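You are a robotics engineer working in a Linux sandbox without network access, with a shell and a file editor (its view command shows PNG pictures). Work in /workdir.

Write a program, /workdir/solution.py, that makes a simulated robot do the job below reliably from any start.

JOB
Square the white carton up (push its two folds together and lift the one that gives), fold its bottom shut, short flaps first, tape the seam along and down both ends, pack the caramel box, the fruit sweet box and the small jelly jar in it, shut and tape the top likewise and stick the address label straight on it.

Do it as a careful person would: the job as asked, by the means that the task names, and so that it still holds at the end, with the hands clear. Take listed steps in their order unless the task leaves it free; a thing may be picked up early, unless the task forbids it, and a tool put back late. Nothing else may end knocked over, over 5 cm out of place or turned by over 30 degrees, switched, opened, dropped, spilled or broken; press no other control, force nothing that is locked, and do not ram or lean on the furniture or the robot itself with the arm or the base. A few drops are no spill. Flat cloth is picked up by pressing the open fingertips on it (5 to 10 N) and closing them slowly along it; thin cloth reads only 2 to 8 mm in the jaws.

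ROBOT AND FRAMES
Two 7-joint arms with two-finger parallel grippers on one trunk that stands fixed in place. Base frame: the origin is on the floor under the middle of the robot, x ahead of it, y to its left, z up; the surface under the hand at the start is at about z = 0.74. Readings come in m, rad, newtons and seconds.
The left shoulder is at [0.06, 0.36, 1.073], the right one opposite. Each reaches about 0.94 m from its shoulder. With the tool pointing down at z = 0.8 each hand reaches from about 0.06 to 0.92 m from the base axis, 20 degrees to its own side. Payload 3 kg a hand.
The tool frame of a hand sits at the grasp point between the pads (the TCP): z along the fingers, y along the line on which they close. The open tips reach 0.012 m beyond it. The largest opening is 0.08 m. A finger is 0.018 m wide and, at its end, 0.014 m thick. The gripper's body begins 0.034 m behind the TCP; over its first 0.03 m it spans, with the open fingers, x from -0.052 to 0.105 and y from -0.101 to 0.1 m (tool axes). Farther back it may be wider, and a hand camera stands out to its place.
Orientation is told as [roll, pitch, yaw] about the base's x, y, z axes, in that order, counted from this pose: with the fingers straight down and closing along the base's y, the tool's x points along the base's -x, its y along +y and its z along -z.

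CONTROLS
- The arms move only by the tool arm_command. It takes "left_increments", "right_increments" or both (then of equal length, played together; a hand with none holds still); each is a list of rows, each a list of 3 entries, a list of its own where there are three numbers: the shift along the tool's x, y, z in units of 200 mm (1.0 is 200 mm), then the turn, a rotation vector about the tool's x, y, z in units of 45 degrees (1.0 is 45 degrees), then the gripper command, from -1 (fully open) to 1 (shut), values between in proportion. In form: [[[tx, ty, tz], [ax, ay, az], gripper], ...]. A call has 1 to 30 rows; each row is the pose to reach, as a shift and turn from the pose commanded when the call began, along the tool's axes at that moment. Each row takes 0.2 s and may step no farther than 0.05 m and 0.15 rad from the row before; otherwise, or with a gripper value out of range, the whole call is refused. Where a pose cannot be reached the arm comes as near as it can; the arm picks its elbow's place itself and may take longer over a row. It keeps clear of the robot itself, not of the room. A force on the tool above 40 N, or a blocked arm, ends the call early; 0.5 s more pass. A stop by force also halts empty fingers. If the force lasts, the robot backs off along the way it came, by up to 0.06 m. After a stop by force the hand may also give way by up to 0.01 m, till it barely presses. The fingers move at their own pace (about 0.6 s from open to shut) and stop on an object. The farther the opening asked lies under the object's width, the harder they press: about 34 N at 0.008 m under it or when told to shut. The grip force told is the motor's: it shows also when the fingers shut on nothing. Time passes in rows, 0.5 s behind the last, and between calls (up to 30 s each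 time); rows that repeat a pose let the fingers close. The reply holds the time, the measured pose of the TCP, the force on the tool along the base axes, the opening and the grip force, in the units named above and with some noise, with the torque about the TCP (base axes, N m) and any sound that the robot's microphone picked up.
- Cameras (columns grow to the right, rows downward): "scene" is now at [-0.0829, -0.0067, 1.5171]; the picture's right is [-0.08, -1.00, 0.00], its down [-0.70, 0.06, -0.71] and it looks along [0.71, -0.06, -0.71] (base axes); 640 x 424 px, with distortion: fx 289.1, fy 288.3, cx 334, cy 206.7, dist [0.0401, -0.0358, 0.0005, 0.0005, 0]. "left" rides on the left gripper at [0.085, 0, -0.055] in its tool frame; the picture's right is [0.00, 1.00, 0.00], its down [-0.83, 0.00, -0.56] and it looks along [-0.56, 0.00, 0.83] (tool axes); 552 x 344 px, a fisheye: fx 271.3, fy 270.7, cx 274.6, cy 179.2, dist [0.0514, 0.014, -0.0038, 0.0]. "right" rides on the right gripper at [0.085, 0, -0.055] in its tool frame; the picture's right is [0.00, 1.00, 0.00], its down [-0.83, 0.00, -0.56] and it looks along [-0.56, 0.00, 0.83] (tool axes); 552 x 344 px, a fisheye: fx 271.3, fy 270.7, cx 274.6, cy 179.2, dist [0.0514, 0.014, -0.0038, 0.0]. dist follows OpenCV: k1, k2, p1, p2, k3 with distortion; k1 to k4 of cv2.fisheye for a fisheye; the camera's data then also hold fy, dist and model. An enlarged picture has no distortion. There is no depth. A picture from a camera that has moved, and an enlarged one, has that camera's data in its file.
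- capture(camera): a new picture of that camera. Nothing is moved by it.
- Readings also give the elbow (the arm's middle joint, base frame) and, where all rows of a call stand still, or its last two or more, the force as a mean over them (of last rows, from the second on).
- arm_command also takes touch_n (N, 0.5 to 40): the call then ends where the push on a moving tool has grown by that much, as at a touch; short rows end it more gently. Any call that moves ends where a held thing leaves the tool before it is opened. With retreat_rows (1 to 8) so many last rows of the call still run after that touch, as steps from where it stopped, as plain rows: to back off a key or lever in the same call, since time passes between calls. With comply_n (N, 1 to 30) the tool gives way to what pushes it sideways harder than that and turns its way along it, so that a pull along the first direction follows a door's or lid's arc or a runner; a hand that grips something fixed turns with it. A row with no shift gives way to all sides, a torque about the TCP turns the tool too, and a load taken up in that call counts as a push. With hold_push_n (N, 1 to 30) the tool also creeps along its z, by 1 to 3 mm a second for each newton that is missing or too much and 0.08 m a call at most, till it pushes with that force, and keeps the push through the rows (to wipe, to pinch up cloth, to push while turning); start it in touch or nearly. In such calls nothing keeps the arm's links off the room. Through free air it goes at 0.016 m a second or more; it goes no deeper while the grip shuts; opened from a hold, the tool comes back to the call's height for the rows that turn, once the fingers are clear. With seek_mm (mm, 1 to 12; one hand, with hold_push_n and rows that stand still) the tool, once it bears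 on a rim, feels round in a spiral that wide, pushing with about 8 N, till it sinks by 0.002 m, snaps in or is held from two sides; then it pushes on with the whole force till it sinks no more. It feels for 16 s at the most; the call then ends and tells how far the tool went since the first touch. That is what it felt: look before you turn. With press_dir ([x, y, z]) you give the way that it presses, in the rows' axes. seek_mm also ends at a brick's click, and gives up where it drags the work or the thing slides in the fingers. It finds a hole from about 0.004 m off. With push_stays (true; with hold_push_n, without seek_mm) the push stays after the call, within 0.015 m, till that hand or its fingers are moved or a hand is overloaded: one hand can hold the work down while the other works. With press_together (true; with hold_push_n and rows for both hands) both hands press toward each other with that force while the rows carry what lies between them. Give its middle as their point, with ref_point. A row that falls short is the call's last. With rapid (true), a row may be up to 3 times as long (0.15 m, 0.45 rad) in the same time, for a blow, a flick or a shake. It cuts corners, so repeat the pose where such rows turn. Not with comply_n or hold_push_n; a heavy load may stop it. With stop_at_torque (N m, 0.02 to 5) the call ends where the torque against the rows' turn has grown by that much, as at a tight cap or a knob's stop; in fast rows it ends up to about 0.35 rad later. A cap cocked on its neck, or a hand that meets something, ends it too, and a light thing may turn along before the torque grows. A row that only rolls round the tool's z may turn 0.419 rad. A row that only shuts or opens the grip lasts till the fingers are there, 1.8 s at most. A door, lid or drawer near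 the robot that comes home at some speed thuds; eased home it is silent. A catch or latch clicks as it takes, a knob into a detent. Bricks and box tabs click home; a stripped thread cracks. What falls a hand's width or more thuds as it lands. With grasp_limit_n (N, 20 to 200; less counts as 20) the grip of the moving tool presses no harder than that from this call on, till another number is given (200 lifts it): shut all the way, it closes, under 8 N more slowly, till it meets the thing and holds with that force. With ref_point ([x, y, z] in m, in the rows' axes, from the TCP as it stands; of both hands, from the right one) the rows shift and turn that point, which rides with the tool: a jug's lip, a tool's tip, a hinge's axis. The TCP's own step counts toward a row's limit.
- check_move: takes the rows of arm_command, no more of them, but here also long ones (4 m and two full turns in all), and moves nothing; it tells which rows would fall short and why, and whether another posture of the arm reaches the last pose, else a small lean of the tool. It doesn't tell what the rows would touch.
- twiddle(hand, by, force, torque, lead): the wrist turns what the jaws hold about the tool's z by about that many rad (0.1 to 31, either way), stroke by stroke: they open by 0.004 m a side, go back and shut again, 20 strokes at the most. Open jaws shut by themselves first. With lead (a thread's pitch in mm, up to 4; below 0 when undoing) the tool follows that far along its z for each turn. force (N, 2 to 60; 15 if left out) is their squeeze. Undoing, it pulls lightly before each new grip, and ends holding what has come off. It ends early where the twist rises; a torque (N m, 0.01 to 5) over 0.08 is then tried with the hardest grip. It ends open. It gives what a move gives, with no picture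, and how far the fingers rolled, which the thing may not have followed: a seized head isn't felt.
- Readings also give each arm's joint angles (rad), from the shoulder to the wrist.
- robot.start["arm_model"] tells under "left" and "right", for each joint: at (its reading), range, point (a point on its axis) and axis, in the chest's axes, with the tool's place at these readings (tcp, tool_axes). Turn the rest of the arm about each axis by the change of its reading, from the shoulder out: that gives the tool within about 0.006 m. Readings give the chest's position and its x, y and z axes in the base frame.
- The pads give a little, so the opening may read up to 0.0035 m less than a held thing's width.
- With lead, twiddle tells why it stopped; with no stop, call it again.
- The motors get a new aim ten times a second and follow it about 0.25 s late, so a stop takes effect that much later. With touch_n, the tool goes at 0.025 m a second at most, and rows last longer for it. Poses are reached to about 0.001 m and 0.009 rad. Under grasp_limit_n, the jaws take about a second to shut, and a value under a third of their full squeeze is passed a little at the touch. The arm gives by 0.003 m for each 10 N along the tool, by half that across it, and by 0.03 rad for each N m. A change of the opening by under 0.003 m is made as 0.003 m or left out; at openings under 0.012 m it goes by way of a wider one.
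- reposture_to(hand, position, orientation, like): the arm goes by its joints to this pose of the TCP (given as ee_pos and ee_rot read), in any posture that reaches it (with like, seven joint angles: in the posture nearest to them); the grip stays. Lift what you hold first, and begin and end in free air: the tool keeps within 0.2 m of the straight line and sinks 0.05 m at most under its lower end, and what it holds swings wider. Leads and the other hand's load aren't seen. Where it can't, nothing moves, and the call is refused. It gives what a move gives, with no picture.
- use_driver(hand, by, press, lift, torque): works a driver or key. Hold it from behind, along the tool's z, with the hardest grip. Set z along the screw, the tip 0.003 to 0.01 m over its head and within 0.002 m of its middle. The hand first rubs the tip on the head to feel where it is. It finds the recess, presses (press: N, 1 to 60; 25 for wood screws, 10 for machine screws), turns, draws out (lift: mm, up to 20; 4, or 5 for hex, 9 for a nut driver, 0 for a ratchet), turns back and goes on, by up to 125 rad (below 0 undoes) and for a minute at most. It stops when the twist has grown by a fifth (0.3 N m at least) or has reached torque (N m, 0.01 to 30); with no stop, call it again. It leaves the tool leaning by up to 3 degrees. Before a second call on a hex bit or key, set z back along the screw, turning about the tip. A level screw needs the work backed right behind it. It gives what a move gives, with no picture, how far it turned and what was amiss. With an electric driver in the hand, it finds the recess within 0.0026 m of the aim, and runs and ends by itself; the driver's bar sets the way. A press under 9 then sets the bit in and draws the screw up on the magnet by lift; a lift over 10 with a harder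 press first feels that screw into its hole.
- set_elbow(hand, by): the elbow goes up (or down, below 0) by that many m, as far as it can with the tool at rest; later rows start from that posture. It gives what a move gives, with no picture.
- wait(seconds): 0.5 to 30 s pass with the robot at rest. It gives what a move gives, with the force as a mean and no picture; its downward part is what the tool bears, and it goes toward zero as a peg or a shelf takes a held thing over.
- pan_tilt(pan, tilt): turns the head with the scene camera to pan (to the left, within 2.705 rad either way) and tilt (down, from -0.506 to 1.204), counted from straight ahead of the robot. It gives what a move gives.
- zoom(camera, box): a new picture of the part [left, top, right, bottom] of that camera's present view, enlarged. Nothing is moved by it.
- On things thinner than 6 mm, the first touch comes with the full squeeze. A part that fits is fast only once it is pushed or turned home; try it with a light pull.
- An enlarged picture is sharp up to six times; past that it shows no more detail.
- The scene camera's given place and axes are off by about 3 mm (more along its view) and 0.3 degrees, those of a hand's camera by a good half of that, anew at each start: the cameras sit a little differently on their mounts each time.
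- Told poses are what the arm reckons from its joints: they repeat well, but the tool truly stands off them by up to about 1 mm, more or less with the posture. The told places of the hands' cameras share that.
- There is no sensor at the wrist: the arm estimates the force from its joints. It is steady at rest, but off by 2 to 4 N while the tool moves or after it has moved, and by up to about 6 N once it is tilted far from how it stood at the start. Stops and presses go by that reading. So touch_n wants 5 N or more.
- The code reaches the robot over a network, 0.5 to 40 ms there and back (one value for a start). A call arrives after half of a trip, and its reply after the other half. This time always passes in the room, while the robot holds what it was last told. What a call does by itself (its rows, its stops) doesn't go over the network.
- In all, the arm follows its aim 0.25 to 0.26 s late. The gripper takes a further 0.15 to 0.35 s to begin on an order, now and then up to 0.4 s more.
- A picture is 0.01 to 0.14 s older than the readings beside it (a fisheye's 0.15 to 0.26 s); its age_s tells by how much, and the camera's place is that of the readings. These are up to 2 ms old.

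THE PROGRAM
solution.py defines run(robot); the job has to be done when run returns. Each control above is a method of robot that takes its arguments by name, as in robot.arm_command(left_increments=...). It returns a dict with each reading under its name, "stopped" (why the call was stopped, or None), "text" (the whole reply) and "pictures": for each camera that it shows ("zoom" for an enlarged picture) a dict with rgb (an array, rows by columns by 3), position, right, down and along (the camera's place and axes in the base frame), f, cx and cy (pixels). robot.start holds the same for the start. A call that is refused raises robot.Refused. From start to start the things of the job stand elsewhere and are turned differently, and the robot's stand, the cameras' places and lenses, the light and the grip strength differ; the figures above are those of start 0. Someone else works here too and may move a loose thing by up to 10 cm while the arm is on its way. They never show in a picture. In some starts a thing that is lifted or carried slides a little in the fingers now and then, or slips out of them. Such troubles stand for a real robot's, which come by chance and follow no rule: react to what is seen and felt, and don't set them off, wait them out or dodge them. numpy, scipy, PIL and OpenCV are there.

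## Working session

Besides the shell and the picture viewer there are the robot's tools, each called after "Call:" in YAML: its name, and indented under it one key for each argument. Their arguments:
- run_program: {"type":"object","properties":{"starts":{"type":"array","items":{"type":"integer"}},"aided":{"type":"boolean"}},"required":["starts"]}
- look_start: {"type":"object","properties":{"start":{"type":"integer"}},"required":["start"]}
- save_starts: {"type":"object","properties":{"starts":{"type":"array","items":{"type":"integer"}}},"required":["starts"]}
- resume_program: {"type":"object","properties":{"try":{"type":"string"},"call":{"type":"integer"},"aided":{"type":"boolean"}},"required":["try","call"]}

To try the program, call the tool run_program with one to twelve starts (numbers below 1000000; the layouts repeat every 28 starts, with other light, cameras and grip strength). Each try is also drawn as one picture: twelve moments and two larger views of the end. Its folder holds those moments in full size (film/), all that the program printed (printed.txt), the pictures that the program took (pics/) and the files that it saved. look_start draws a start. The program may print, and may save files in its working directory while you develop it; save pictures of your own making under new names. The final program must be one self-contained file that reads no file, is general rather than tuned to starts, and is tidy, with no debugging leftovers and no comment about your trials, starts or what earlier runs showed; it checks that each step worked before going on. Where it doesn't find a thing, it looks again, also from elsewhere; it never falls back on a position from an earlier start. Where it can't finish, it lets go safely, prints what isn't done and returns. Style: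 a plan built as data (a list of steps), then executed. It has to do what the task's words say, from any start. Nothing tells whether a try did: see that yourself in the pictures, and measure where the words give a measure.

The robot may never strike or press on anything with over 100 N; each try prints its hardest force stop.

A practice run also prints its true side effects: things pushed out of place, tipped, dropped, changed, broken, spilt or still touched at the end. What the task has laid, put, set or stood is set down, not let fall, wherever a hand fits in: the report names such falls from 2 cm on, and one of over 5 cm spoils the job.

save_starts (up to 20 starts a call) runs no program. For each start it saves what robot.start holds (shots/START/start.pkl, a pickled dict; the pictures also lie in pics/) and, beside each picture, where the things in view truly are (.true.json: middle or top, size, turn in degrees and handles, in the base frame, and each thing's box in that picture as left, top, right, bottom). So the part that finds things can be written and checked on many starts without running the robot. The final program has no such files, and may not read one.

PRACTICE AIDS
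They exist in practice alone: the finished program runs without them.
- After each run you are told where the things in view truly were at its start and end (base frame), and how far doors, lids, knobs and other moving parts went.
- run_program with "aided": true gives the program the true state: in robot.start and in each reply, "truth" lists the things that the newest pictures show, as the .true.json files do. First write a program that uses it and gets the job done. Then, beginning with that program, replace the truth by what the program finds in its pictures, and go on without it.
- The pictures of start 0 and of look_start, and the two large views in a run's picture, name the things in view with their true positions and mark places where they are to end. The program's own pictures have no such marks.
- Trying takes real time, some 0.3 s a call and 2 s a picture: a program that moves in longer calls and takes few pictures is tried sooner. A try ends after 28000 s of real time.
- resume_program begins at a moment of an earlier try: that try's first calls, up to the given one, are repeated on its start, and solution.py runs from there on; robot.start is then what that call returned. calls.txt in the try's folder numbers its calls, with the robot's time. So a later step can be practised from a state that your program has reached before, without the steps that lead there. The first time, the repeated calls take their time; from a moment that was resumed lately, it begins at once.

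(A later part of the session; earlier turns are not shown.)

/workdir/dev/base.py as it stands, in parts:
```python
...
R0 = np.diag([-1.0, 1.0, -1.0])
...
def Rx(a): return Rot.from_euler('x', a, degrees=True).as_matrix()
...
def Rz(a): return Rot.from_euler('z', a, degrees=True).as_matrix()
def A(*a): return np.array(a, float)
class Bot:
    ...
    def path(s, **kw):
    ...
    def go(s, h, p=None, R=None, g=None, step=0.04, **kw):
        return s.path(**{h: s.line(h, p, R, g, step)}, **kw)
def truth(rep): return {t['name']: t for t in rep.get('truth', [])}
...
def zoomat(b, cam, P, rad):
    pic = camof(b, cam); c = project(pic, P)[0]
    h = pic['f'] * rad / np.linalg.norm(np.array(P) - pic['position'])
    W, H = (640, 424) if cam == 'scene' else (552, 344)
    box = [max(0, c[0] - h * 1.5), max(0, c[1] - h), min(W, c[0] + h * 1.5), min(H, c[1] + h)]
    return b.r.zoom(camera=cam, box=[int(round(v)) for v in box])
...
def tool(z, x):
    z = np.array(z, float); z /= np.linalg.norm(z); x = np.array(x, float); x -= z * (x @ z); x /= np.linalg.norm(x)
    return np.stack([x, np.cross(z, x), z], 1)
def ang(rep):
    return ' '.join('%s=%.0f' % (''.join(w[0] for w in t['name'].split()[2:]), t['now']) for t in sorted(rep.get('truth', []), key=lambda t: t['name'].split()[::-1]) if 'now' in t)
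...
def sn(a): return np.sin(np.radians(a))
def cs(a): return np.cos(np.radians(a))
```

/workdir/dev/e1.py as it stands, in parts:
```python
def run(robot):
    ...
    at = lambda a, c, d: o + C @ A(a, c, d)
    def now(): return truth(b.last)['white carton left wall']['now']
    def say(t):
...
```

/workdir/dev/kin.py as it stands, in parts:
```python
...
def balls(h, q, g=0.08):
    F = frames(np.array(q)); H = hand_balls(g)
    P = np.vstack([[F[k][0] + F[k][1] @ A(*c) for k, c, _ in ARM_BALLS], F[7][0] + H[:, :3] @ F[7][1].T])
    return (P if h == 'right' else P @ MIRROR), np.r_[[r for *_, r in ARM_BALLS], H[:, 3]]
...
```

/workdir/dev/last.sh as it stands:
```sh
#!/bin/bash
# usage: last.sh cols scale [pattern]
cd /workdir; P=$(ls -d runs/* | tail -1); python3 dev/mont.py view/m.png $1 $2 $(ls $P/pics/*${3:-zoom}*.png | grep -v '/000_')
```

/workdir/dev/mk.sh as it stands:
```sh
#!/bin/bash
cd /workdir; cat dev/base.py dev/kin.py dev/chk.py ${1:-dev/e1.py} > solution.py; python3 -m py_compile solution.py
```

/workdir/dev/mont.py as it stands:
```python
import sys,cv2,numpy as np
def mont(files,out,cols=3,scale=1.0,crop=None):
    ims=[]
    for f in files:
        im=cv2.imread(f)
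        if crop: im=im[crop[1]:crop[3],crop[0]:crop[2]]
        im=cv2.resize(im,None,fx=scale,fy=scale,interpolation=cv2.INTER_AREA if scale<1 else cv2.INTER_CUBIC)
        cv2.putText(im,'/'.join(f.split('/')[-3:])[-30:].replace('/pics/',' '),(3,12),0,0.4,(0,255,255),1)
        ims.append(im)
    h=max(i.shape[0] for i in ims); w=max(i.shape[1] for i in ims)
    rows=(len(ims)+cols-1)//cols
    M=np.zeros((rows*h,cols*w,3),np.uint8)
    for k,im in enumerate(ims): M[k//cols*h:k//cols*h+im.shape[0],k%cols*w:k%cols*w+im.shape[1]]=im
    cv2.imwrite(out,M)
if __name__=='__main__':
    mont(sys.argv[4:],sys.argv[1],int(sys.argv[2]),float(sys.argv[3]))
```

```bash
cd /workdir; cat >> dev/chk.py <<'E'
def ctrue(rep):
    """true carton: centre of the tube, axes (u, v=bottom->top, w=front->back), wall angle"""
    T = truth(rep); th = None
    for n, f in (('left wall', 0), ('right wall', 0), ('back wall', 1)):
        if 'white carton ' + n in T: th = T['white carton ' + n]['now']; th = 180 - th if f else th
    if th is None: th = 90.0
    e = A(cs(th), 0, sn(th)); nr = A(sn(th), 0, -cs(th)); X, Y, Z = np.eye(3)
    mid = {'front': -e * 0.085 - Z * 0.00175, 'back': e * 0.085 + Z * 0.00175, 'right': X * 0.12 + nr * 0.00175, 'left': -X * 0.12 - nr * 0.00175}
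    M, P = [], []
    for n, t in T.items():
        wd = n.split()
        if n == 'white carton': M.append(mid['front']); P.append(t['centre'])
        elif wd[-1] == 'wall':
            M.append(mid[wd[2]]); P.append(t['centre'])
            M.append({'right': X * 0.12 - e * 0.085, 'back': X * 0.12 + e * 0.085, 'left': -X * 0.12 + e * 0.085}[wd[2]]); P.append(t['pivot'])
        elif wd[-1] == 'flap':
            M.append(mid[wd[2]] + Y * (0.0495 if wd[2] in ('left', 'right') else 0.053) * (1 if wd[3] == 'top' else -1)); P.append(t['pivot'])
    if len(M) < 3: return None
    M, P = np.array(M), np.array(P)
    R = Rot.align_vectors(P - P.mean(0), M - M.mean(0))[0].as_matrix()
    return P.mean(0) - R @ M.mean(0), R, th, np.abs((M - M.mean(0)) @ R.T + P.mean(0) - P).max()
def say(b, tag='', C=np.eye(3), rep=None):
    r = b.last; c = ctrue(rep or r)
    print(tag, 'FL', (C.T @ r['left_ft_force']).round(1), 'FR', (C.T @ r['right_ft_force']).round(1),
          ' '.join(x for x in ang(rep or r).split() if 'w=' not in x and x.split('=')[1] not in ('0', '-0')),
          '' if c is None else 'th=%.1f c=%s u=%s v=%s' % (c[2], c[0].round(3), c[1][:, 0].round(2), c[1][:, 1].round(2)), r.get('sound', ''))
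np.set_printoptions(suppress=True, linewidth=200)
E
python3 - <<'E'
s=open('dev/e1.py').read()
a=s.index('    def now()'); b=s.index('    b.skip')
s=s[:a]+"    def now(): return ctrue(b.last)[2]\n    def say(t): globals()['say'](b, t, C)\n"+s[b:]
open('dev/e1.py','w').write(s)
E
dev/mk.sh
```

```text
(no output)
```

Call:
resume_program:
  try: "runs/014_start20"
  call: 18
  aided: true

```text
start 20: the program ran to its end; ended at 129 s after 25 calls; force stops 0; side effects: none; picture: runs/017_start20/film.png
truly, at the start (base frame, m): white carton middle [0.556, -0.059, 0.742], turned -78.0 degrees; caramel box middle [0.693, 0.192, 0.757], turned 68.0 degrees; white carton inside top [0.51, -0.068, 0.828], turned -78.0 degrees; fruit sweet box middle [0.559, 0.241, 0.755], turned 117.0 degrees; small jelly jar middle [0.862, 0.005, 0.769], turned 155.0 degrees; address label middle [0.476, -0.594, 0.815], turned -94.0 degrees; white carton back bottom flap middle [0.496, -0.244, 0.752], turned to 0.0 degrees (shut 90.0, open 0.0); white carton back wall middle [0.59, -0.225, 0.752], turned to 178.0 degrees (shut 90.0, open 0.0); white carton left wall middle [0.549, -0.024, 0.749], turned to 2.0 degrees (shut 90.0, open 0.0); white carton left top flap middle [0.64, -0.006, 0.749], turned to 0.0 degrees (shut 90.0, open 0.0); white carton back top flap middle [0.685, -0.206, 0.752], turned to 0.0 degrees (shut 90.0, open 0.0); white carton left bottom flap middle [0.459, -0.043, 0.749], turned to 0.0 degrees (shut 90.0, open 0.0); white carton front top flap middle [0.651, -0.039, 0.742], turned to 0.0 degrees (shut 90.0, open 0.0); white carton front bottom flap middle [0.462, -0.078, 0.742], turned to 0.0 degrees (shut 90.0, open 0.0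); red tape gun middle [0.759, -0.453, 0.769], turned -1.0 degrees; label feeder middle [0.502, -0.596, 0.777], turned -94.0 degrees
truly, at the end (base frame, m): white carton middle [0.558, -0.078, 0.742], turned -78.0 degrees; caramel box middle [0.693, 0.192, 0.757], turned 68.0 degrees; fruit sweet box middle [0.559, 0.241, 0.755], turned 117.0 degrees; small jelly jar middle [0.862, 0.005, 0.769], turned 155.0 degrees; address label middle [0.476, -0.594, 0.815], turned -94.0 degrees; white carton right wall middle [0.592, -0.243, 0.814], turned to 56.7 degrees (shut 90.0, open 0.0); white carton left wall middle [0.542, -0.005, 0.816], turned to 56.7 degrees (shut 90.0, open 0.0); white carton back wall middle [0.577, -0.169, 0.888], turned to 123.3 degrees (shut 90.0, open 0.0); white carton right bottom flap middle [0.502, -0.262, 0.814], turned to 0.0 degrees (shut 90.0, open 0.0); white carton back bottom flap middle [0.483, -0.189, 0.888], turned to 0.0 degrees (shut 90.0, open 0.0); white carton left top flap middle [0.632, 0.014, 0.816], turned to -0.0 degrees (shut 90.0, open 0.0); white carton left bottom flap middle [0.452, -0.024, 0.816], turned to -0.0 degrees (shut 90.0, open 0.0); white carton right top flap middle [0.683, -0.224, 0.814], turned to 0.0 degrees (shut 90.0, open 0.0); white carton back top flap middle [0.671, -0.149, 0.888], turned to 0.0 degrees (shut 90.0, open 0.0); red tape gun middle [0.759, -0.453, 0.769], turned -1.0 degrees; white carton front top flap middle [0.652, -0.058, 0.742], turned to 0.0 degrees (shut 90.0, open 0.0)
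truly, parts that move: white carton back bottom flap turns from 90 (shut) to 0 (open) degrees: 0 at the start, 0 to 0 on the way, 0 at the end; white carton back wall turns from 90 (shut) to 0 (open) degrees: 178 at the start, 66.5 to 178 on the way, 123.3 at the end; white carton left wall turns from 90 (shut) to 0 (open) degrees: 2 at the start, 2 to 113.5 on the way, 56.7 at the end; white carton left top flap turns from 90 (shut) to 0 (open) degrees: 0 at the start, 0 to 0 on the way, -0 at the end; white carton back top flap turns from 90 (shut) to 0 (open) degrees: 0 at the start, 0 to 0 on the way, 0 at the end; white carton left bottom flap turns from 90 (shut) to 0 (open) degrees: 0 at the start, 0 to 0 on the way, -0 at the end; white carton front top flap turns from 90 (shut) to 0 (open) degrees: 0 at the start, 0 to 0 on the way, 0 at the end; white carton front bottom flap turns from 90 (shut) to 0 (open) degrees: 0 at the start, 0 to 0.1 on the way, 0.1 at the end
above FL [-1.  -2.4  2.1] FR [-1.4  1.8  3.9]  th=103.0 c=[ 0.558 -0.068  0.826] u=[ 0.21 -0.98  0.  ] v=[ 0.98  0.21 -0.  ] 
STOP row 7 (left hand): changed by as much as was asked
on FL [-0.1 -0.2  1.7] FR [-1.   1.4  0.3]  th=102.8 c=[ 0.558 -0.068  0.826] u=[ 0.21 -0.98  0.  ] v=[0.98 0.21 0.  ] 
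right off FL [-0.3 -1.3  4.4] FR [-0.6  2.1 -0.3]  th=102.8 c=[ 0.558 -0.068  0.826] u=[ 0.21 -0.98  0.  ] v=[0.98 0.21 0.  ] 
arc 115 FL [-0.  -1.6  3. ] FR [-0.4  2.2 -0.4]  th=111.1 c=[ 0.554 -0.051  0.829] u=[ 0.21 -0.97  0.07] v=[0.98 0.21 0.  ] 
arc 125 FL [ 0.4 -0.8  2.1] FR [-0.3  2.2 -0.3]  th=113.5 c=[ 0.549 -0.032  0.839] u=[ 0.21 -0.95  0.23] v=[0.98 0.21 0.  ] 
arc 135 FL [0.2 0.3 1.5] FR [-0.1  2.  -0.5]  th=111.7 c=[ 0.542 -0.002  0.855] u=[ 0.19 -0.85  0.5 ] v=[0.98 0.21 0.  ] 
wait 2 FL [0.2 0.4 1.5] FR [-0.1  1.9 -0.5]  th=111.7 c=[ 0.542 -0.002  0.855] u=[ 0.19 -0.85  0.5 ] v=[0.98 0.21 0.  ] 
wait 10 FL [0.2 0.5 1.5] FR [-0.2  1.9 -0.5]  th=111.6 c=[ 0.542 -0.002  0.855] u=[ 0.19 -0.85  0.5 ] v=[0.98 0.21 0.  ] 
wait 30 FL [0.2 0.5 1.5] FR [-0.3  1.9 -0.6]  th=111.6 c=[ 0.542 -0.002  0.856] u=[ 0.18 -0.85  0.5 ] v=[0.98 0.21 0.  ] 
up FL [-0.9  0.5  0.7] FR [-0.4  1.9 -0.6]  th=111.2 c=[ 0.544 -0.009  0.854] u=[ 0.19 -0.88  0.44] v=[ 0.98  0.21 -0.  ] 
up FL [-1.5 -1.   1.7] FR [-0.2  1.9 -0.5]  th=110.7 c=[ 0.545 -0.02   0.85 ] u=[ 0.19 -0.91  0.36] v=[ 0.98  0.2  -0.  ] 
up FL [-1.9 -0.2  1.3] FR [-0.2  1.8 -0.5]  th=110.5 c=[ 0.547 -0.028  0.845] u=[ 0.19 -0.94  0.28] v=[ 0.98  0.2  -0.  ] 
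up FL [-0.3 -0.4  1.1] FR [-0.2  1.8 -0.5]  th=110.2 c=[ 0.548 -0.036  0.84 ] u=[ 0.19 -0.96  0.2 ] v=[ 0.98  0.2  -0.  ] 
up FL [ 0.4 -1.4  2.2] FR [-0.1  1.8 -0.6]  th=109.8 c=[ 0.551 -0.044  0.833] u=[ 0.21 -0.97  0.11] v=[ 0.98  0.21 -0.  ] 
up FL [ 0.  -2.9  0.7] FR [-0.2  1.9 -0.6]  th=56.7 c=[ 0.567 -0.124  0.815] u=[ 0.21 -0.98  0.  ] v=[ 0.98  0.21 -0.  ] 
up FL [ 0.3 -1.4  2.7] FR [-0.2  2.  -0.6]  th=56.7 c=[ 0.567 -0.124  0.815] u=[ 0.21 -0.98  0.  ] v=[ 0.98  0.21 -0.  ] 
up FL [ 1.3 -0.4 -0.1] FR [-0.2  2.  -0.9]  th=56.7 c=[ 0.567 -0.124  0.815] u=[ 0.21 -0.98  0.  ] v=[ 0.98  0.21 -0.  ] 
free FL [ 0.1 -2.1  1.6] FR [-0.7  1.4  0.4]  th=56.7 c=[ 0.567 -0.124  0.815] u=[ 0.21 -0.98  0.  ] v=[ 0.98  0.21 -0.  ] 
wait FL [-1.3 -2.3  1.8] FR [-0.9  1.3  0.3]  th=56.7 c=[ 0.567 -0.124  0.815] u=[ 0.21 -0.98  0.  ] v=[ 0.98  0.21 -0.  ]
```

```bash
cd /workdir; sed -n 19,26p runs/017_start20/calls.txt | tr '\n' ';'; cat > dev/e1.py <<'E'
def run(robot):
    b = Bot(robot)
    C = Rz(-78); u, v, w = C.T; o = A(0.555, -0.053, 0.74)
    at = lambda a, c, d: o + C @ A(a, c, d)
    def now(): return ctrue(b.last)[2]
    def say(t): globals()['say'](b, t, C)
    RR = tool(-w * cs(10) - u * sn(10), u)
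    b.go('right', b.p['right'] + w * 0.02, R0); b.go('right', None, RR, 0.06)
    b.go('right', at(0.1, 0, 0.2)); b.go('right', at(0.1, 0, 0.17), step=0.003, touch_n=5); say('on')
    dn = lambda: (b.R['right'].T @ -w).tolist()
    b.path(right=[(b.p['right'], RR, 0.06)] * 4, hold_push_n=6, press_dir=dn())
    b.go('left', b.p['left'] - u * 0.2 + w * 0.1); say('left off')
    def arc(a1, F=6):
        a0 = now(); p0 = b.p['right']
        W = [(p0 + u * 0.17 * (cs(a) - cs(a0)) + w * 0.17 * (sn(a) - sn(a0)), RR, 0.06) for a in np.linspace(a0, a1, int(abs(a1 - a0) / 2) + 2)[1:]]
        b.path(right=W, **(dict(hold_push_n=F, press_dir=dn()) if F else {})); b.last = robot.wait(seconds=0.6); say('arc %d' % a1)
    arc(115); arc(130, 0); arc(145, 0); arc(160, 0)
    for t in (2, 10):
        b.last = robot.wait(seconds=t); say('wait %d' % t)
    p0 = b.p['right']; a0 = now()
    for a in range(150, 79, -10):
        b.go('right', p0 + u * 0.17 * (cs(a) - cs(a0)) + w * 0.17 * (sn(a) - sn(a0)) + w * 0.0002 * (160 - a), step=0.004); b.last = robot.wait(seconds=0.6); say('up %d' % a)
    b.go('right', b.p['right'] + w * 0.03); say('free')
    b.last = robot.wait(seconds=20); say('wait')
E
dev/mk.sh
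```

```text
19 34.8 s arm_command;20 36.5 s arm_command;21 37.7 s arm_command;22 39.5 s arm_command;23 40.9 s arm_command;24 42.2 s arm_command;25 44.1 s arm_command;26 45.2 s wait;
```

Call:
resume_program:
  try: "runs/017_start20"
  call: 24
  aided: true

```text
start 20: the program ran to its end; ended at 127 s after 34 calls; force stops 3, the hardest at 48 N; side effects: none; picture: runs/018_start20/film.png
truly, at the start (base frame, m): white carton middle [0.556, -0.059, 0.742], turned -78.0 degrees; caramel box middle [0.693, 0.192, 0.757], turned 68.0 degrees; white carton inside top [0.51, -0.068, 0.828], turned -78.0 degrees; fruit sweet box middle [0.559, 0.241, 0.755], turned 117.0 degrees; small jelly jar middle [0.862, 0.005, 0.769], turned 155.0 degrees; address label middle [0.476, -0.594, 0.815], turned -94.0 degrees; white carton back bottom flap middle [0.496, -0.244, 0.752], turned to 0.0 degrees (shut 90.0, open 0.0); white carton back wall middle [0.59, -0.225, 0.752], turned to 178.0 degrees (shut 90.0, open 0.0); white carton left wall middle [0.549, -0.024, 0.749], turned to 2.0 degrees (shut 90.0, open 0.0); white carton left top flap middle [0.64, -0.006, 0.749], turned to 0.0 degrees (shut 90.0, open 0.0); white carton back top flap middle [0.685, -0.206, 0.752], turned to 0.0 degrees (shut 90.0, open 0.0); white carton left bottom flap middle [0.459, -0.043, 0.749], turned to 0.0 degrees (shut 90.0, open 0.0); white carton front top flap middle [0.651, -0.039, 0.742], turned to 0.0 degrees (shut 90.0, open 0.0); white carton front bottom flap middle [0.462, -0.078, 0.742], turned to 0.0 degrees (shut 90.0, open 0.0); red tape gun middle [0.759, -0.453, 0.769], turned -1.0 degrees; label feeder middle [0.502, -0.596, 0.777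], turned -94.0 degrees
truly, at the end (base frame, m): white carton middle [0.562, -0.072, 0.742], turned -78.0 degrees; caramel box middle [0.693, 0.192, 0.757], turned 68.0 degrees; fruit sweet box middle [0.559, 0.241, 0.755], turned 117.0 degrees; small jelly jar middle [0.862, 0.005, 0.769], turned 155.0 degrees; address label middle [0.476, -0.594, 0.815], turned -94.0 degrees; white carton right wall middle [0.587, -0.187, 0.829], turned to 93.2 degrees (shut 90.0, open 0.0); white carton back wall middle [0.56, -0.063, 0.915], turned to 86.8 degrees (shut 90.0, open 0.0); white carton right top flap middle [0.677, -0.167, 0.828], turned to 0.0 degrees (shut 90.0, open 0.0); white carton back top flap middle [0.654, -0.042, 0.915], turned to 0.0 degrees (shut 90.0, open 0.0); white carton right bottom flap middle [0.497, -0.207, 0.828], turned to 0.0 degrees (shut 90.0, open 0.0); white carton back bottom flap middle [0.466, -0.084, 0.915], turned to 0.0 degrees (shut 90.0, open 0.0); white carton left wall middle [0.535, 0.051, 0.828], turned to 93.2 degrees (shut 90.0, open 0.0); white carton front top flap middle [0.656, -0.052, 0.742], turned to 0.2 degrees (shut 90.0, open 0.0); white carton front bottom flap middle [0.468, -0.093, 0.742], turned to 0.7 degrees (shut 90.0, open 0.0); white carton left bottom flap middle [0.444, 0.032, 0.828], turned to -0.0 degrees (shut 90.0, open 0.0); white carton left top flap middle [0.625, 0.071, 0.828], turned to -0.0 degrees (shut 90.0, open 0.0)
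truly, parts that move: white carton back bottom flap turns from 90 (shut) to 0 (open) degrees: 0 at the start, 0 to 0 on the way, 0 at the end; white carton back wall turns from 90 (shut) to 0 (open) degrees: 178 at the start, 45 to 178 on the way, 86.8 at the end; white carton left wall turns from 90 (shut) to 0 (open) degrees: 2 at the start, 2 to 135 on the way, 93.2 at the end; white carton left top flap turns from 90 (shut) to 0 (open) degrees: 0 at the start, 0 to 0 on the way, -0 at the end; white carton back top flap turns from 90 (shut) to 0 (open) degrees: 0 at the start, 0 to 0 on the way, 0 at the end; white carton left bottom flap turns from 90 (shut) to 0 (open) degrees: 0 at the start, 0 to 0 on the way, -0 at the end; white carton front top flap turns from 90 (shut) to 0 (open) degrees: 0 at the start, 0 to 0.2 on the way, 0.2 at the end; white carton front bottom flap turns from 90 (shut) to 0 (open) degrees: 0 at the start, 0 to 0.7 on the way, 0.7 at the end
 asked
on FL [ 1.  -1.2  2.9] FR [-0.8 -0.4  1.1]  th=102.9 c=[ 0.558 -0.068  0.826] u=[ 0.21 -0.98  0.  ] v=[0.98 0.21 0.  ] 
left off FL [ 0.1 -0.6  0.2] FR [-0.9 -0.9  4.5]  th=102.9 c=[ 0.558 -0.068  0.826] u=[ 0.21 -0.98  0.  ] v=[ 0.98  0.21 -0.  ] 
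arc 115 FL [ 0.3 -0.3  0.5] FR [2.1 1.1 0.7]  th=114.7 c=[ 0.555 -0.051  0.821] u=[ 0.21 -0.98 -0.  ] v=[ 0.98  0.21 -0.  ] 
arc 130 FL [-0.1 -0.3  0.2] FR [-1.9  0.2  3.5]  th=129.3 c=[ 0.551 -0.033  0.809] u=[ 0.21 -0.98  0.  ] v=[ 0.98  0.21 -0.  ] 
STOP row 8 (right hand): passed its limit at 44 N (the readings are from
arc 145 FL [ 0.4 -1.8  1.2] FR [-0.8 -0.   4.8]  th=135.0 c=[ 0.551 -0.019  0.804] u=[ 0.21 -0.98  0.  ] v=[ 0.98  0.21 -0.  ] 
STOP row 6 (right hand): passed its limit at 48 N (the readings are from
arc 160 FL [ 0.3 -0.7  1.9] FR [1.  1.5 5.6]  th=135.0 c=[ 0.553 -0.01   0.804] u=[ 0.21 -0.98  0.  ] v=[0.98 0.21 0.  ] 
wait 2 FL [ 0.3 -0.6  1.9] FR [0.9 1.3 5.6]  th=135.0 c=[ 0.553 -0.01   0.804] u=[ 0.21 -0.98  0.  ] v=[0.98 0.21 0.  ] 
wait 10 FL [ 0.3 -0.7  1.9] FR [-0.2  0.8  5.8]  th=135.0 c=[ 0.553 -0.01   0.804] u=[ 0.21 -0.98  0.  ] v=[0.98 0.21 0.  ] 
STOP row 8 (right hand): passed its limit at 48 N (the readings are from
up 150 FL [ 0.2 -1.2  0.3] FR [-0.2  2.1  5.6]  th=135.0 c=[0.554 0.    0.804] u=[ 0.22 -0.98  0.  ] v=[ 0.98  0.22 -0.  ] 
up 140 FL [ 0.3 -1.2  0.3] FR [-1.1  7.7 17.3] fbf=1 th=135.0 c=[ 0.553 -0.     0.804] u=[ 0.22 -0.98  0.  ] v=[0.98 0.22 0.01] 
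up 130 FL [ 0.2 -0.9  0.5] FR [-1.   1.6  0.2] fbf=1 th=130.9 c=[ 0.549 -0.018  0.808] u=[ 0.21 -0.98 -0.  ] v=[ 0.98  0.21 -0.  ] 
up 120 FL [ 0.2 -0.9  0.5] FR [-0.3  0.7  0.2] fbf=1 th=114.5 c=[ 0.554 -0.038  0.821] u=[ 0.21 -0.98  0.  ] v=[ 0.98  0.21 -0.  ] 
up 110 FL [-0.5 -0.9  1. ] FR [-0.5  1.5 -1.7] fbf=1 th=94.0 c=[ 0.561 -0.067  0.828] u=[ 0.21 -0.98  0.  ] v=[0.98 0.21 0.  ] 
up 100 FL [-0.2 -0.7  1.7] FR [1.1 0.9 0.3] fbf=1 th=93.2 c=[ 0.561 -0.068  0.828] u=[ 0.21 -0.98  0.  ] v=[0.98 0.21 0.  ] 
up 90 FL [-0.1 -0.6  1.8] FR [-0.7  1.5 -1. ] fbf=1 th=93.2 c=[ 0.561 -0.068  0.828] u=[ 0.21 -0.98  0.  ] v=[0.98 0.21 0.  ] 
up 80 FL [-0.3 -0.5  1.7] FR [-0.4  1.  -0.7] fbf=1 th=93.2 c=[ 0.561 -0.068  0.828] u=[ 0.21 -0.98  0.  ] v=[0.98 0.21 0.  ] 
free FL [-1.4 -0.5  1. ] FR [-1.   2.2 -1.7] fbf=1 th=93.2 c=[ 0.561 -0.068  0.828] u=[ 0.21 -0.98  0.  ] v=[0.98 0.21 0.  ] 
wait FL [-1.1 -0.3  0.6] FR [-1.1  2.2 -1.4] fbf=1 th=93.2 c=[ 0.561 -0.068  0.828] u=[ 0.21 -0.98  0.  ] v=[0.98 0.21 0.  ]
```

```bash
cd /workdir
cat > dev/e1.py <<'E'
def run(robot):
    b = Bot(robot); b.skip = ['table']
    b.go('right', [0.45, -0.5, 1.05])
    b.go('left', [0.6, 0.34, 0.95], R0, 0.0)
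    for yaw, a, roll in [(-90, 60, 0), (-90, 72, 0), (-90, 72, 20), (-90, 72, -20), (-90, 60, 45), (-90, 45, 80), (-90, 70, 80), (90, 35, 0), (90, 60, 0), (90, 60, 25)]:
        R = Rx(-a) @ Rz(yaw + (roll if yaw < 0 else -roll)) @ R0
        p = A(0.6, 0.34, 0.9)
        b.go('left', p, R)
        P, r = balls('left', b.last['left_joint angles'], 0.0)
        low = (P[:, 2] - r).min()
        d = R.T @ A(0, 0, -1); bump = max(d @ A(-0.055, y, -0.04) for y in (-0.1, 0.1))
        z = max(0.9 - (low - 0.74), 0.74 + bump) + 0.012
        b.go('left', [0.6, 0.34, z], step=0.02)
        for i in range(2):
            if b.go('left', b.p['left'] - A(0, 0, 0.05), step=0.002, touch_n=6)['stopped']: break
        print('dir', d.round(3), 'support %.4f' % (b.p['left'][2] - 0.74), 'model %.4f' % (0.9 - low), int((P[:, 2] - r).argmin()))
        if (a, roll) == (72, 0): zoomat(b, 'scene', b.p['left'] + A(0, 0.08, 0.03), 0.12)
        b.go('left', p)
E
dev/mk.sh
```

```text
(no output)
```

Call:
run_program:
  starts: [9]
  aided: true

```text
start 9: the program ran to its end; ended at 77 s after 43 calls; force stops 0; side effects: none; picture: runs/019_start9/film.png
truly, at the start (base frame, m): white carton middle [0.61, -0.104, 0.742], turned -101.0 degrees; caramel box middle [0.578, 0.121, 0.757], turned -165.0 degrees; white carton inside top [0.564, -0.094, 0.828], turned -101.0 degrees; fruit sweet box middle [0.75, 0.127, 0.755], turned -66.0 degrees; small jelly jar middle [0.844, 0.02, 0.769], turned -143.0 degrees; address label middle [0.464, -0.61, 0.815], turned -112.0 degrees; red tape gun middle [0.55, -0.469, 0.769], turned -10.0 degrees; white carton back wall middle [0.576, -0.27, 0.752], turned to 178.0 degrees (shut 90.0, open 0.0); white carton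 back top flap middle [0.67, -0.289, 0.752], turned to 0.0 degrees (shut 90.0, open 0.0); white carton back bottom flap middle [0.482, -0.251, 0.752], turned to 0.0 degrees (shut 90.0, open 0.0); label feeder middle [0.488, -0.62, 0.777], turned -112.0 degrees; white carton left wall middle [0.617, -0.069, 0.749], turned to 2.0 degrees (shut 90.0, open 0.0); white carton left bottom flap middle [0.526, -0.051, 0.749], turned to 0.0 degrees (shut 90.0, open 0.0); leaflet middle [0.921, -0.285, 0.873], turned -107.0 degrees; white carton left top flap middle [0.707, -0.088, 0.749], turned to 0.0 degrees (shut 90.0, open 0.0); white carton front top flap middle [0.704, -0.123, 0.742], turned to 0.0 degrees (shut 90.0, open 0.0)
truly, at the end (base frame, m): white carton middle [0.61, -0.104, 0.742], turned -101.0 degrees; caramel box middle [0.578, 0.121, 0.757], turned -165.0 degrees; white carton inside top [0.564, -0.094, 0.828], turned -101.0 degrees; fruit sweet box middle [0.75, 0.127, 0.755], turned -66.0 degrees; small jelly jar middle [0.844, 0.02, 0.769], turned -143.0 degrees; address label middle [0.464, -0.61, 0.815], turned -112.0 degrees; label feeder middle [0.488, -0.62, 0.777], turned -112.0 degrees; red tape gun middle [0.55, -0.469, 0.769], turned -10.0 degrees; white carton right bottom flap middle [0.478, -0.286, 0.745], turned to -0.0 degrees (shut 90.0, open 0.0); white carton right wall middle [0.569, -0.305, 0.745], turned to 2.0 degrees (shut 90.0, open 0.0); white carton back bottom flap middle [0.482, -0.251, 0.752], turned to 0.0 degrees (shut 90.0, open 0.0); white carton back wall middle [0.576, -0.27, 0.752], turned to 178.0 degrees (shut 90.0, open 0.0); white carton left bottom flap middle [0.526, -0.051, 0.749], turned to 0.0 degrees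 (shut 90.0, open 0.0); white carton back top flap middle [0.67, -0.289, 0.752], turned to 0.0 degrees (shut 90.0, open 0.0); white carton left wall middle [0.617, -0.069, 0.749], turned to 2.0 degrees (shut 90.0, open 0.0)
truly, parts that move: white carton back wall turns from 90 (shut) to 0 (open) degrees: 178 at the start, 178 to 178 on the way, 178 at the end; white carton back top flap turns from 90 (shut) to 0 (open) degrees: 0 at the start, 0 to 0 on the way, 0 at the end; white carton back bottom flap turns from 90 (shut) to 0 (open) degrees: 0 at the start, 0 to 0 on the way, 0 at the end; white carton left wall turns from 90 (shut) to 0 (open) degrees: 2 at the start, 2 to 2 on the way, 2 at the end; white carton left bottom flap turns from 90 (shut) to 0 (open) degrees: 0 at the start, 0 to 0 on the way, 0 at the end; white carton left top flap turns from 90 (shut) to 0 (open) degrees: 0 at the start, 0 to 0 on the way, 0 at the end; white carton front top flap turns from 90 (shut) to 0 (open) degrees: 0 at the start, 0 to 0 on the way, 0 at the end; white carton front bottom flap turns from 90 (shut) to 0 (open) degrees: 0 at the start, 0 to 0 on the way, 0 at the end
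STOP row 13 (left hand): changed by as much as was asked
dir [0.866 0.    0.5  ] support 0.0595 model 0.0697 56
STOP row 10 (left hand): changed by as much as was asked
dir [0.951 0.    0.309] support 0.0828 model 0.0868 58
STOP row 11 (left hand): changed by as much as was asked
dir [0.894 0.325 0.309] support 0.0792 model 0.0834 56
STOP row 11 (left hand): changed by as much as was asked
dir [ 0.894 -0.325  0.309] support 0.0798 model 0.0841 58
STOP row 11 (left hand): changed by as much as was asked
dir [0.612 0.612 0.5  ] support 0.0472 model 0.0515 56
STOP row 9 (left hand): changed by as much as was asked
dir [0.123 0.696 0.707] support 0.0414 model 0.0413 17
STOP row 8 (left hand): changed by as much as was asked
dir [0.163 0.925 0.342] support 0.0794 model 0.0787 17
STOP row 7 (left hand): changed by as much as was asked
dir [-0.574  0.     0.819] support 0.0152 model 0.0119 64
STOP row 10 (left hand): changed by as much as was asked
dir [-0.866  0.     0.5  ] support 0.0228 model 0.0098 61
STOP row 26 (left hand): changed by as much as was asked
dir [-0.785  0.366  0.5  ] support 0.0240 model 0.0284 16
```

```bash
cd /workdir; dev/last.sh 1 1
```

```text
(no output)
```

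View /workdir/view/m.png

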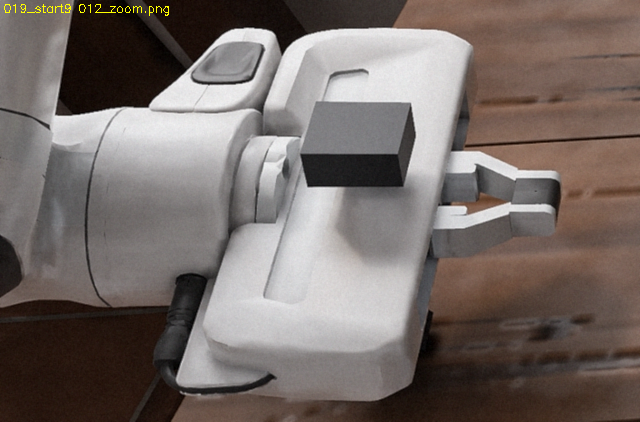

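```bash
cd /workdir; ls; ls dev runs; cat dev/base.py; cat dev/mk.sh dev/last.sh
```

```text
__pycache__
dev
pics
runs
shots
solution.py
start0
view
dev:
base.py
chk.py
e1.py
kin.py
last.sh
lay.py
mk.sh
mont.py
off.py
summ.py

runs:
004_start0
005_start0
006_start0
007_start0
008_start20
009_start20
010_start20
011_start20
012_start20
013_start20
014_start20
015_start20
016_start20
017_start20
018_start20
019_start9
import numpy as np, cv2, time, os
from scipy.spatial.transform import Rotation as Rot, Slerp
R0 = np.diag([-1.0, 1.0, -1.0])
def rpy2R(r): return Rot.from_euler('xyz', r).as_matrix() @ R0
def R2rpy(R): return Rot.from_matrix(R @ R0).as_euler('xyz')
def Rx(a): return Rot.from_euler('x', a, degrees=True).as_matrix()
def Ry(a): return Rot.from_euler('y', a, degrees=True).as_matrix()
def Rz(a): return Rot.from_euler('z', a, degrees=True).as_matrix()
def A(*a): return np.array(a, float)
class Bot:
    def __init__(s, robot):
        s.r = robot; s.last = robot.start
        if 'left_ee_pos' not in s.last: s.last = robot.wait(seconds=0.5)
        import pickle
        s.cams = pickle.load(open('/workdir/shots/%s/start.pkl' % (int(os.getcwd().split('start')[-1].split('_')[0]) % 28), 'rb'))['pictures']
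        s.p = {}; s.R = {}; s.g = {}
        for h in ('left', 'right'):
            s.sync(h); s.g[h] = s.last[h + '_grip_width']
    def sync(s, h):
        s.p[h] = np.array(s.last[h + '_ee_pos']); s.R[h] = rpy2R(s.last[h + '_ee_rot'])
    def meas(s, h): return np.array(s.last[h + '_ee_pos']), rpy2R(s.last[h + '_ee_rot'])
    def row(s, h, p, R, g):
        t = s.R[h].T @ (p - s.p[h]) / 0.2
        a = Rot.from_matrix(s.R[h].T @ R).as_rotvec() / (np.pi / 4)
        return [t.tolist(), a.tolist(), float(np.clip(1 - g / 0.04, -1, 1))]
    def path(s, **kw):
        P = {h: kw.pop(h) for h in ('left', 'right') if h in kw}
        n = max(len(v) for v in P.values())
        for h in P: P[h] = P[h] + [P[h][-1]] * (n - len(P[h]))
        for i in range(0, n, 30):
            a = {h + '_increments': [s.row(h, *w) for w in P[h][i:i + 30]] for h in P}
            s.last = s.r.arm_command(**a, **kw)
            for h in P:
                s.g[h] = P[h][i:i + 30][-1][2]; s.sync(h)
            if s.last['stopped']:
                print('STOP', s.last['stopped'][:100].replace('the force on the tool ', '').replace('stopped in ', '').split(';')[0])
                break
        return s.last
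    def line(s, h, p=None, R=None, g=None, step=0.04, ang=0.13, frm=None):
        p0, R0_, g0 = frm or (s.p[h], s.R[h], s.g[h])
        p = p0 if p is None else np.array(p, float); R = R0_ if R is None else R; g = g0 if g is None else g
        rv = Rot.from_matrix(R0_.T @ R).as_rotvec()
        n = int(max(1, np.ceil(np.linalg.norm(p - p0) / step), np.ceil(np.linalg.norm(rv) / ang)))
        return [(p0 + (p - p0) * k / n, R0_ @ Rot.from_rotvec(rv * k / n).as_matrix(), g) for k in range(1, n + 1)]
    def go(s, h, p=None, R=None, g=None, step=0.04, **kw):
        return s.path(**{h: s.line(h, p, R, g, step)}, **kw)
def truth(rep): return {t['name']: t for t in rep.get('truth', [])}
def project(pic, P):
    P = np.atleast_2d(np.array(P, float)) - pic['position']
    x, y, z = P @ pic['right'], P @ pic['down'], P @ pic['along']
    d = pic.get('dist'); fy = pic.get('fy', pic['f'])
    if pic.get('model') == 'fisheye':
        r = np.hypot(x, y) + 1e-12; th = np.arctan2(r, z)
        k = th * (1 + d[0] * th**2 + d[1] * th**4 + d[2] * th**6 + d[3] * th**8) / r
        a, b = x * k, y * k
    else:
        a, b = x / z, y / z
        if d is not None:
            r2 = a * a + b * b; k = 1 + d[0] * r2 + d[1] * r2**2 + d[4] * r2**3
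            a, b = a * k + 2 * d[2] * a * b + d[3] * (r2 + 2 * a * a), b * k + d[2] * (r2 + 2 * b * b) + 2 * d[3] * a * b
    return np.stack([pic['cx'] + pic['f'] * a, pic['cy'] + fy * b], -1)
def rays(pic, px):
    px = np.atleast_2d(np.array(px, float)); d = pic.get('dist'); fy = pic.get('fy', pic['f'])
    a, b = (px[:, 0] - pic['cx']) / pic['f'], (px[:, 1] - pic['cy']) / fy
    if pic.get('model') == 'fisheye':
        r = np.hypot(a, b) + 1e-12; th = r.copy()
        for _ in range(12): th = r / (1 + d[0] * th**2 + d[1] * th**4 + d[2] * th**6 + d[3] * th**8)
        v = np.stack([a / r * np.sin(th), b / r * np.sin(th), np.cos(th)], -1)
    else:
        if d is not None:
            n = cv2.undistortPoints(np.stack([a, b], -1)[:, None], np.eye(3), np.array(d, float))[:, 0]; a, b = n[:, 0], n[:, 1]
        v = np.stack([a, b, np.ones_like(a)], -1)
    v = v @ np.array([pic['right'], pic['down'], pic['along']])
    return v / np.linalg.norm(v, axis=1, keepdims=True)
def onz(pic, px, z):
    v = rays(pic, px); p = np.array(pic['position'])
    return p + v * ((z - p[2]) / v[:, 2])[:, None]
def camof(b, cam):
    pic = {k: v for k, v in b.cams[cam].items() if k != 'rgb'}
    if cam != 'scene':
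        p, R = b.meas(cam)
        pic['position'] = p + R @ A(0.085, 0, -0.055); pic['right'] = R @ A(0, 1, 0)
        pic['down'] = R @ A(-0.8266, 0, -0.5628); pic['along'] = R @ A(-0.5628, 0, 0.8266)
    return pic
def zoomat(b, cam, P, rad):
    pic = camof(b, cam); c = project(pic, P)[0]
    h = pic['f'] * rad / np.linalg.norm(np.array(P) - pic['position'])
    W, H = (640, 424) if cam == 'scene' else (552, 344)
    box = [max(0, c[0] - h * 1.5), max(0, c[1] - h), min(W, c[0] + h * 1.5), min(H, c[1] + h)]
    return b.r.zoom(camera=cam, box=[int(round(v)) for v in box])
def lookpose(P, d, dist, right=None):
    """tool pose whose camera looks along d at P"""
    d = np.array(d, float); d /= np.linalg.norm(d)
    r = np.array(right if right is not None else np.cross(A(0, 0, 1), d), float); r -= d * (r @ d); r /= np.linalg.norm(r)
    dn = np.cross(d, r)
    R = np.stack([r, dn, d], 1) @ np.array([[0, 1, 0], [-0.8266, 0, -0.5628], [-0.5628, 0, 0.8266]])
    return np.array(P) - d * dist - R @ A(0.085, 0, -0.055), R

def tool(z, x):
    z = np.array(z, float); z /= np.linalg.norm(z); x = np.array(x, float); x -= z * (x @ z); x /= np.linalg.norm(x)
    return np.stack([x, np.cross(z, x), z], 1)
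def ang(rep):
    return ' '.join('%s=%.0f' % (''.join(w[0] for w in t['name'].split()[2:]), t['now']) for t in sorted(rep.get('truth', []), key=lambda t: t['name'].split()[::-1]) if 'now' in t)
def show(b, tag='', rep=None):
    r = b.last; c = truth(rep or r).get('white carton inside')
    print(tag, 't%.0f' % r['time'], 'L', r['left_ee_pos'], r['left_ft_force'], 'R', r['right_ee_pos'], r['right_ft_force'], ang(rep or r), (c['top'], c['yaw']) if c else '')
def sn(a): return np.sin(np.radians(a))
def cs(a): return np.cos(np.radians(a))
#!/bin/bash
cd /workdir; cat dev/base.py dev/kin.py dev/chk.py ${1:-dev/e1.py} > solution.py; python3 -m py_compile solution.py
#!/bin/bash
# usage: last.sh cols scale [pattern]
cd /workdir; P=$(ls -d runs/* | tail -1); python3 dev/mont.py view/m.png $1 $2 $(ls $P/pics/*${3:-zoom}*.png | grep -v '/000_')
```

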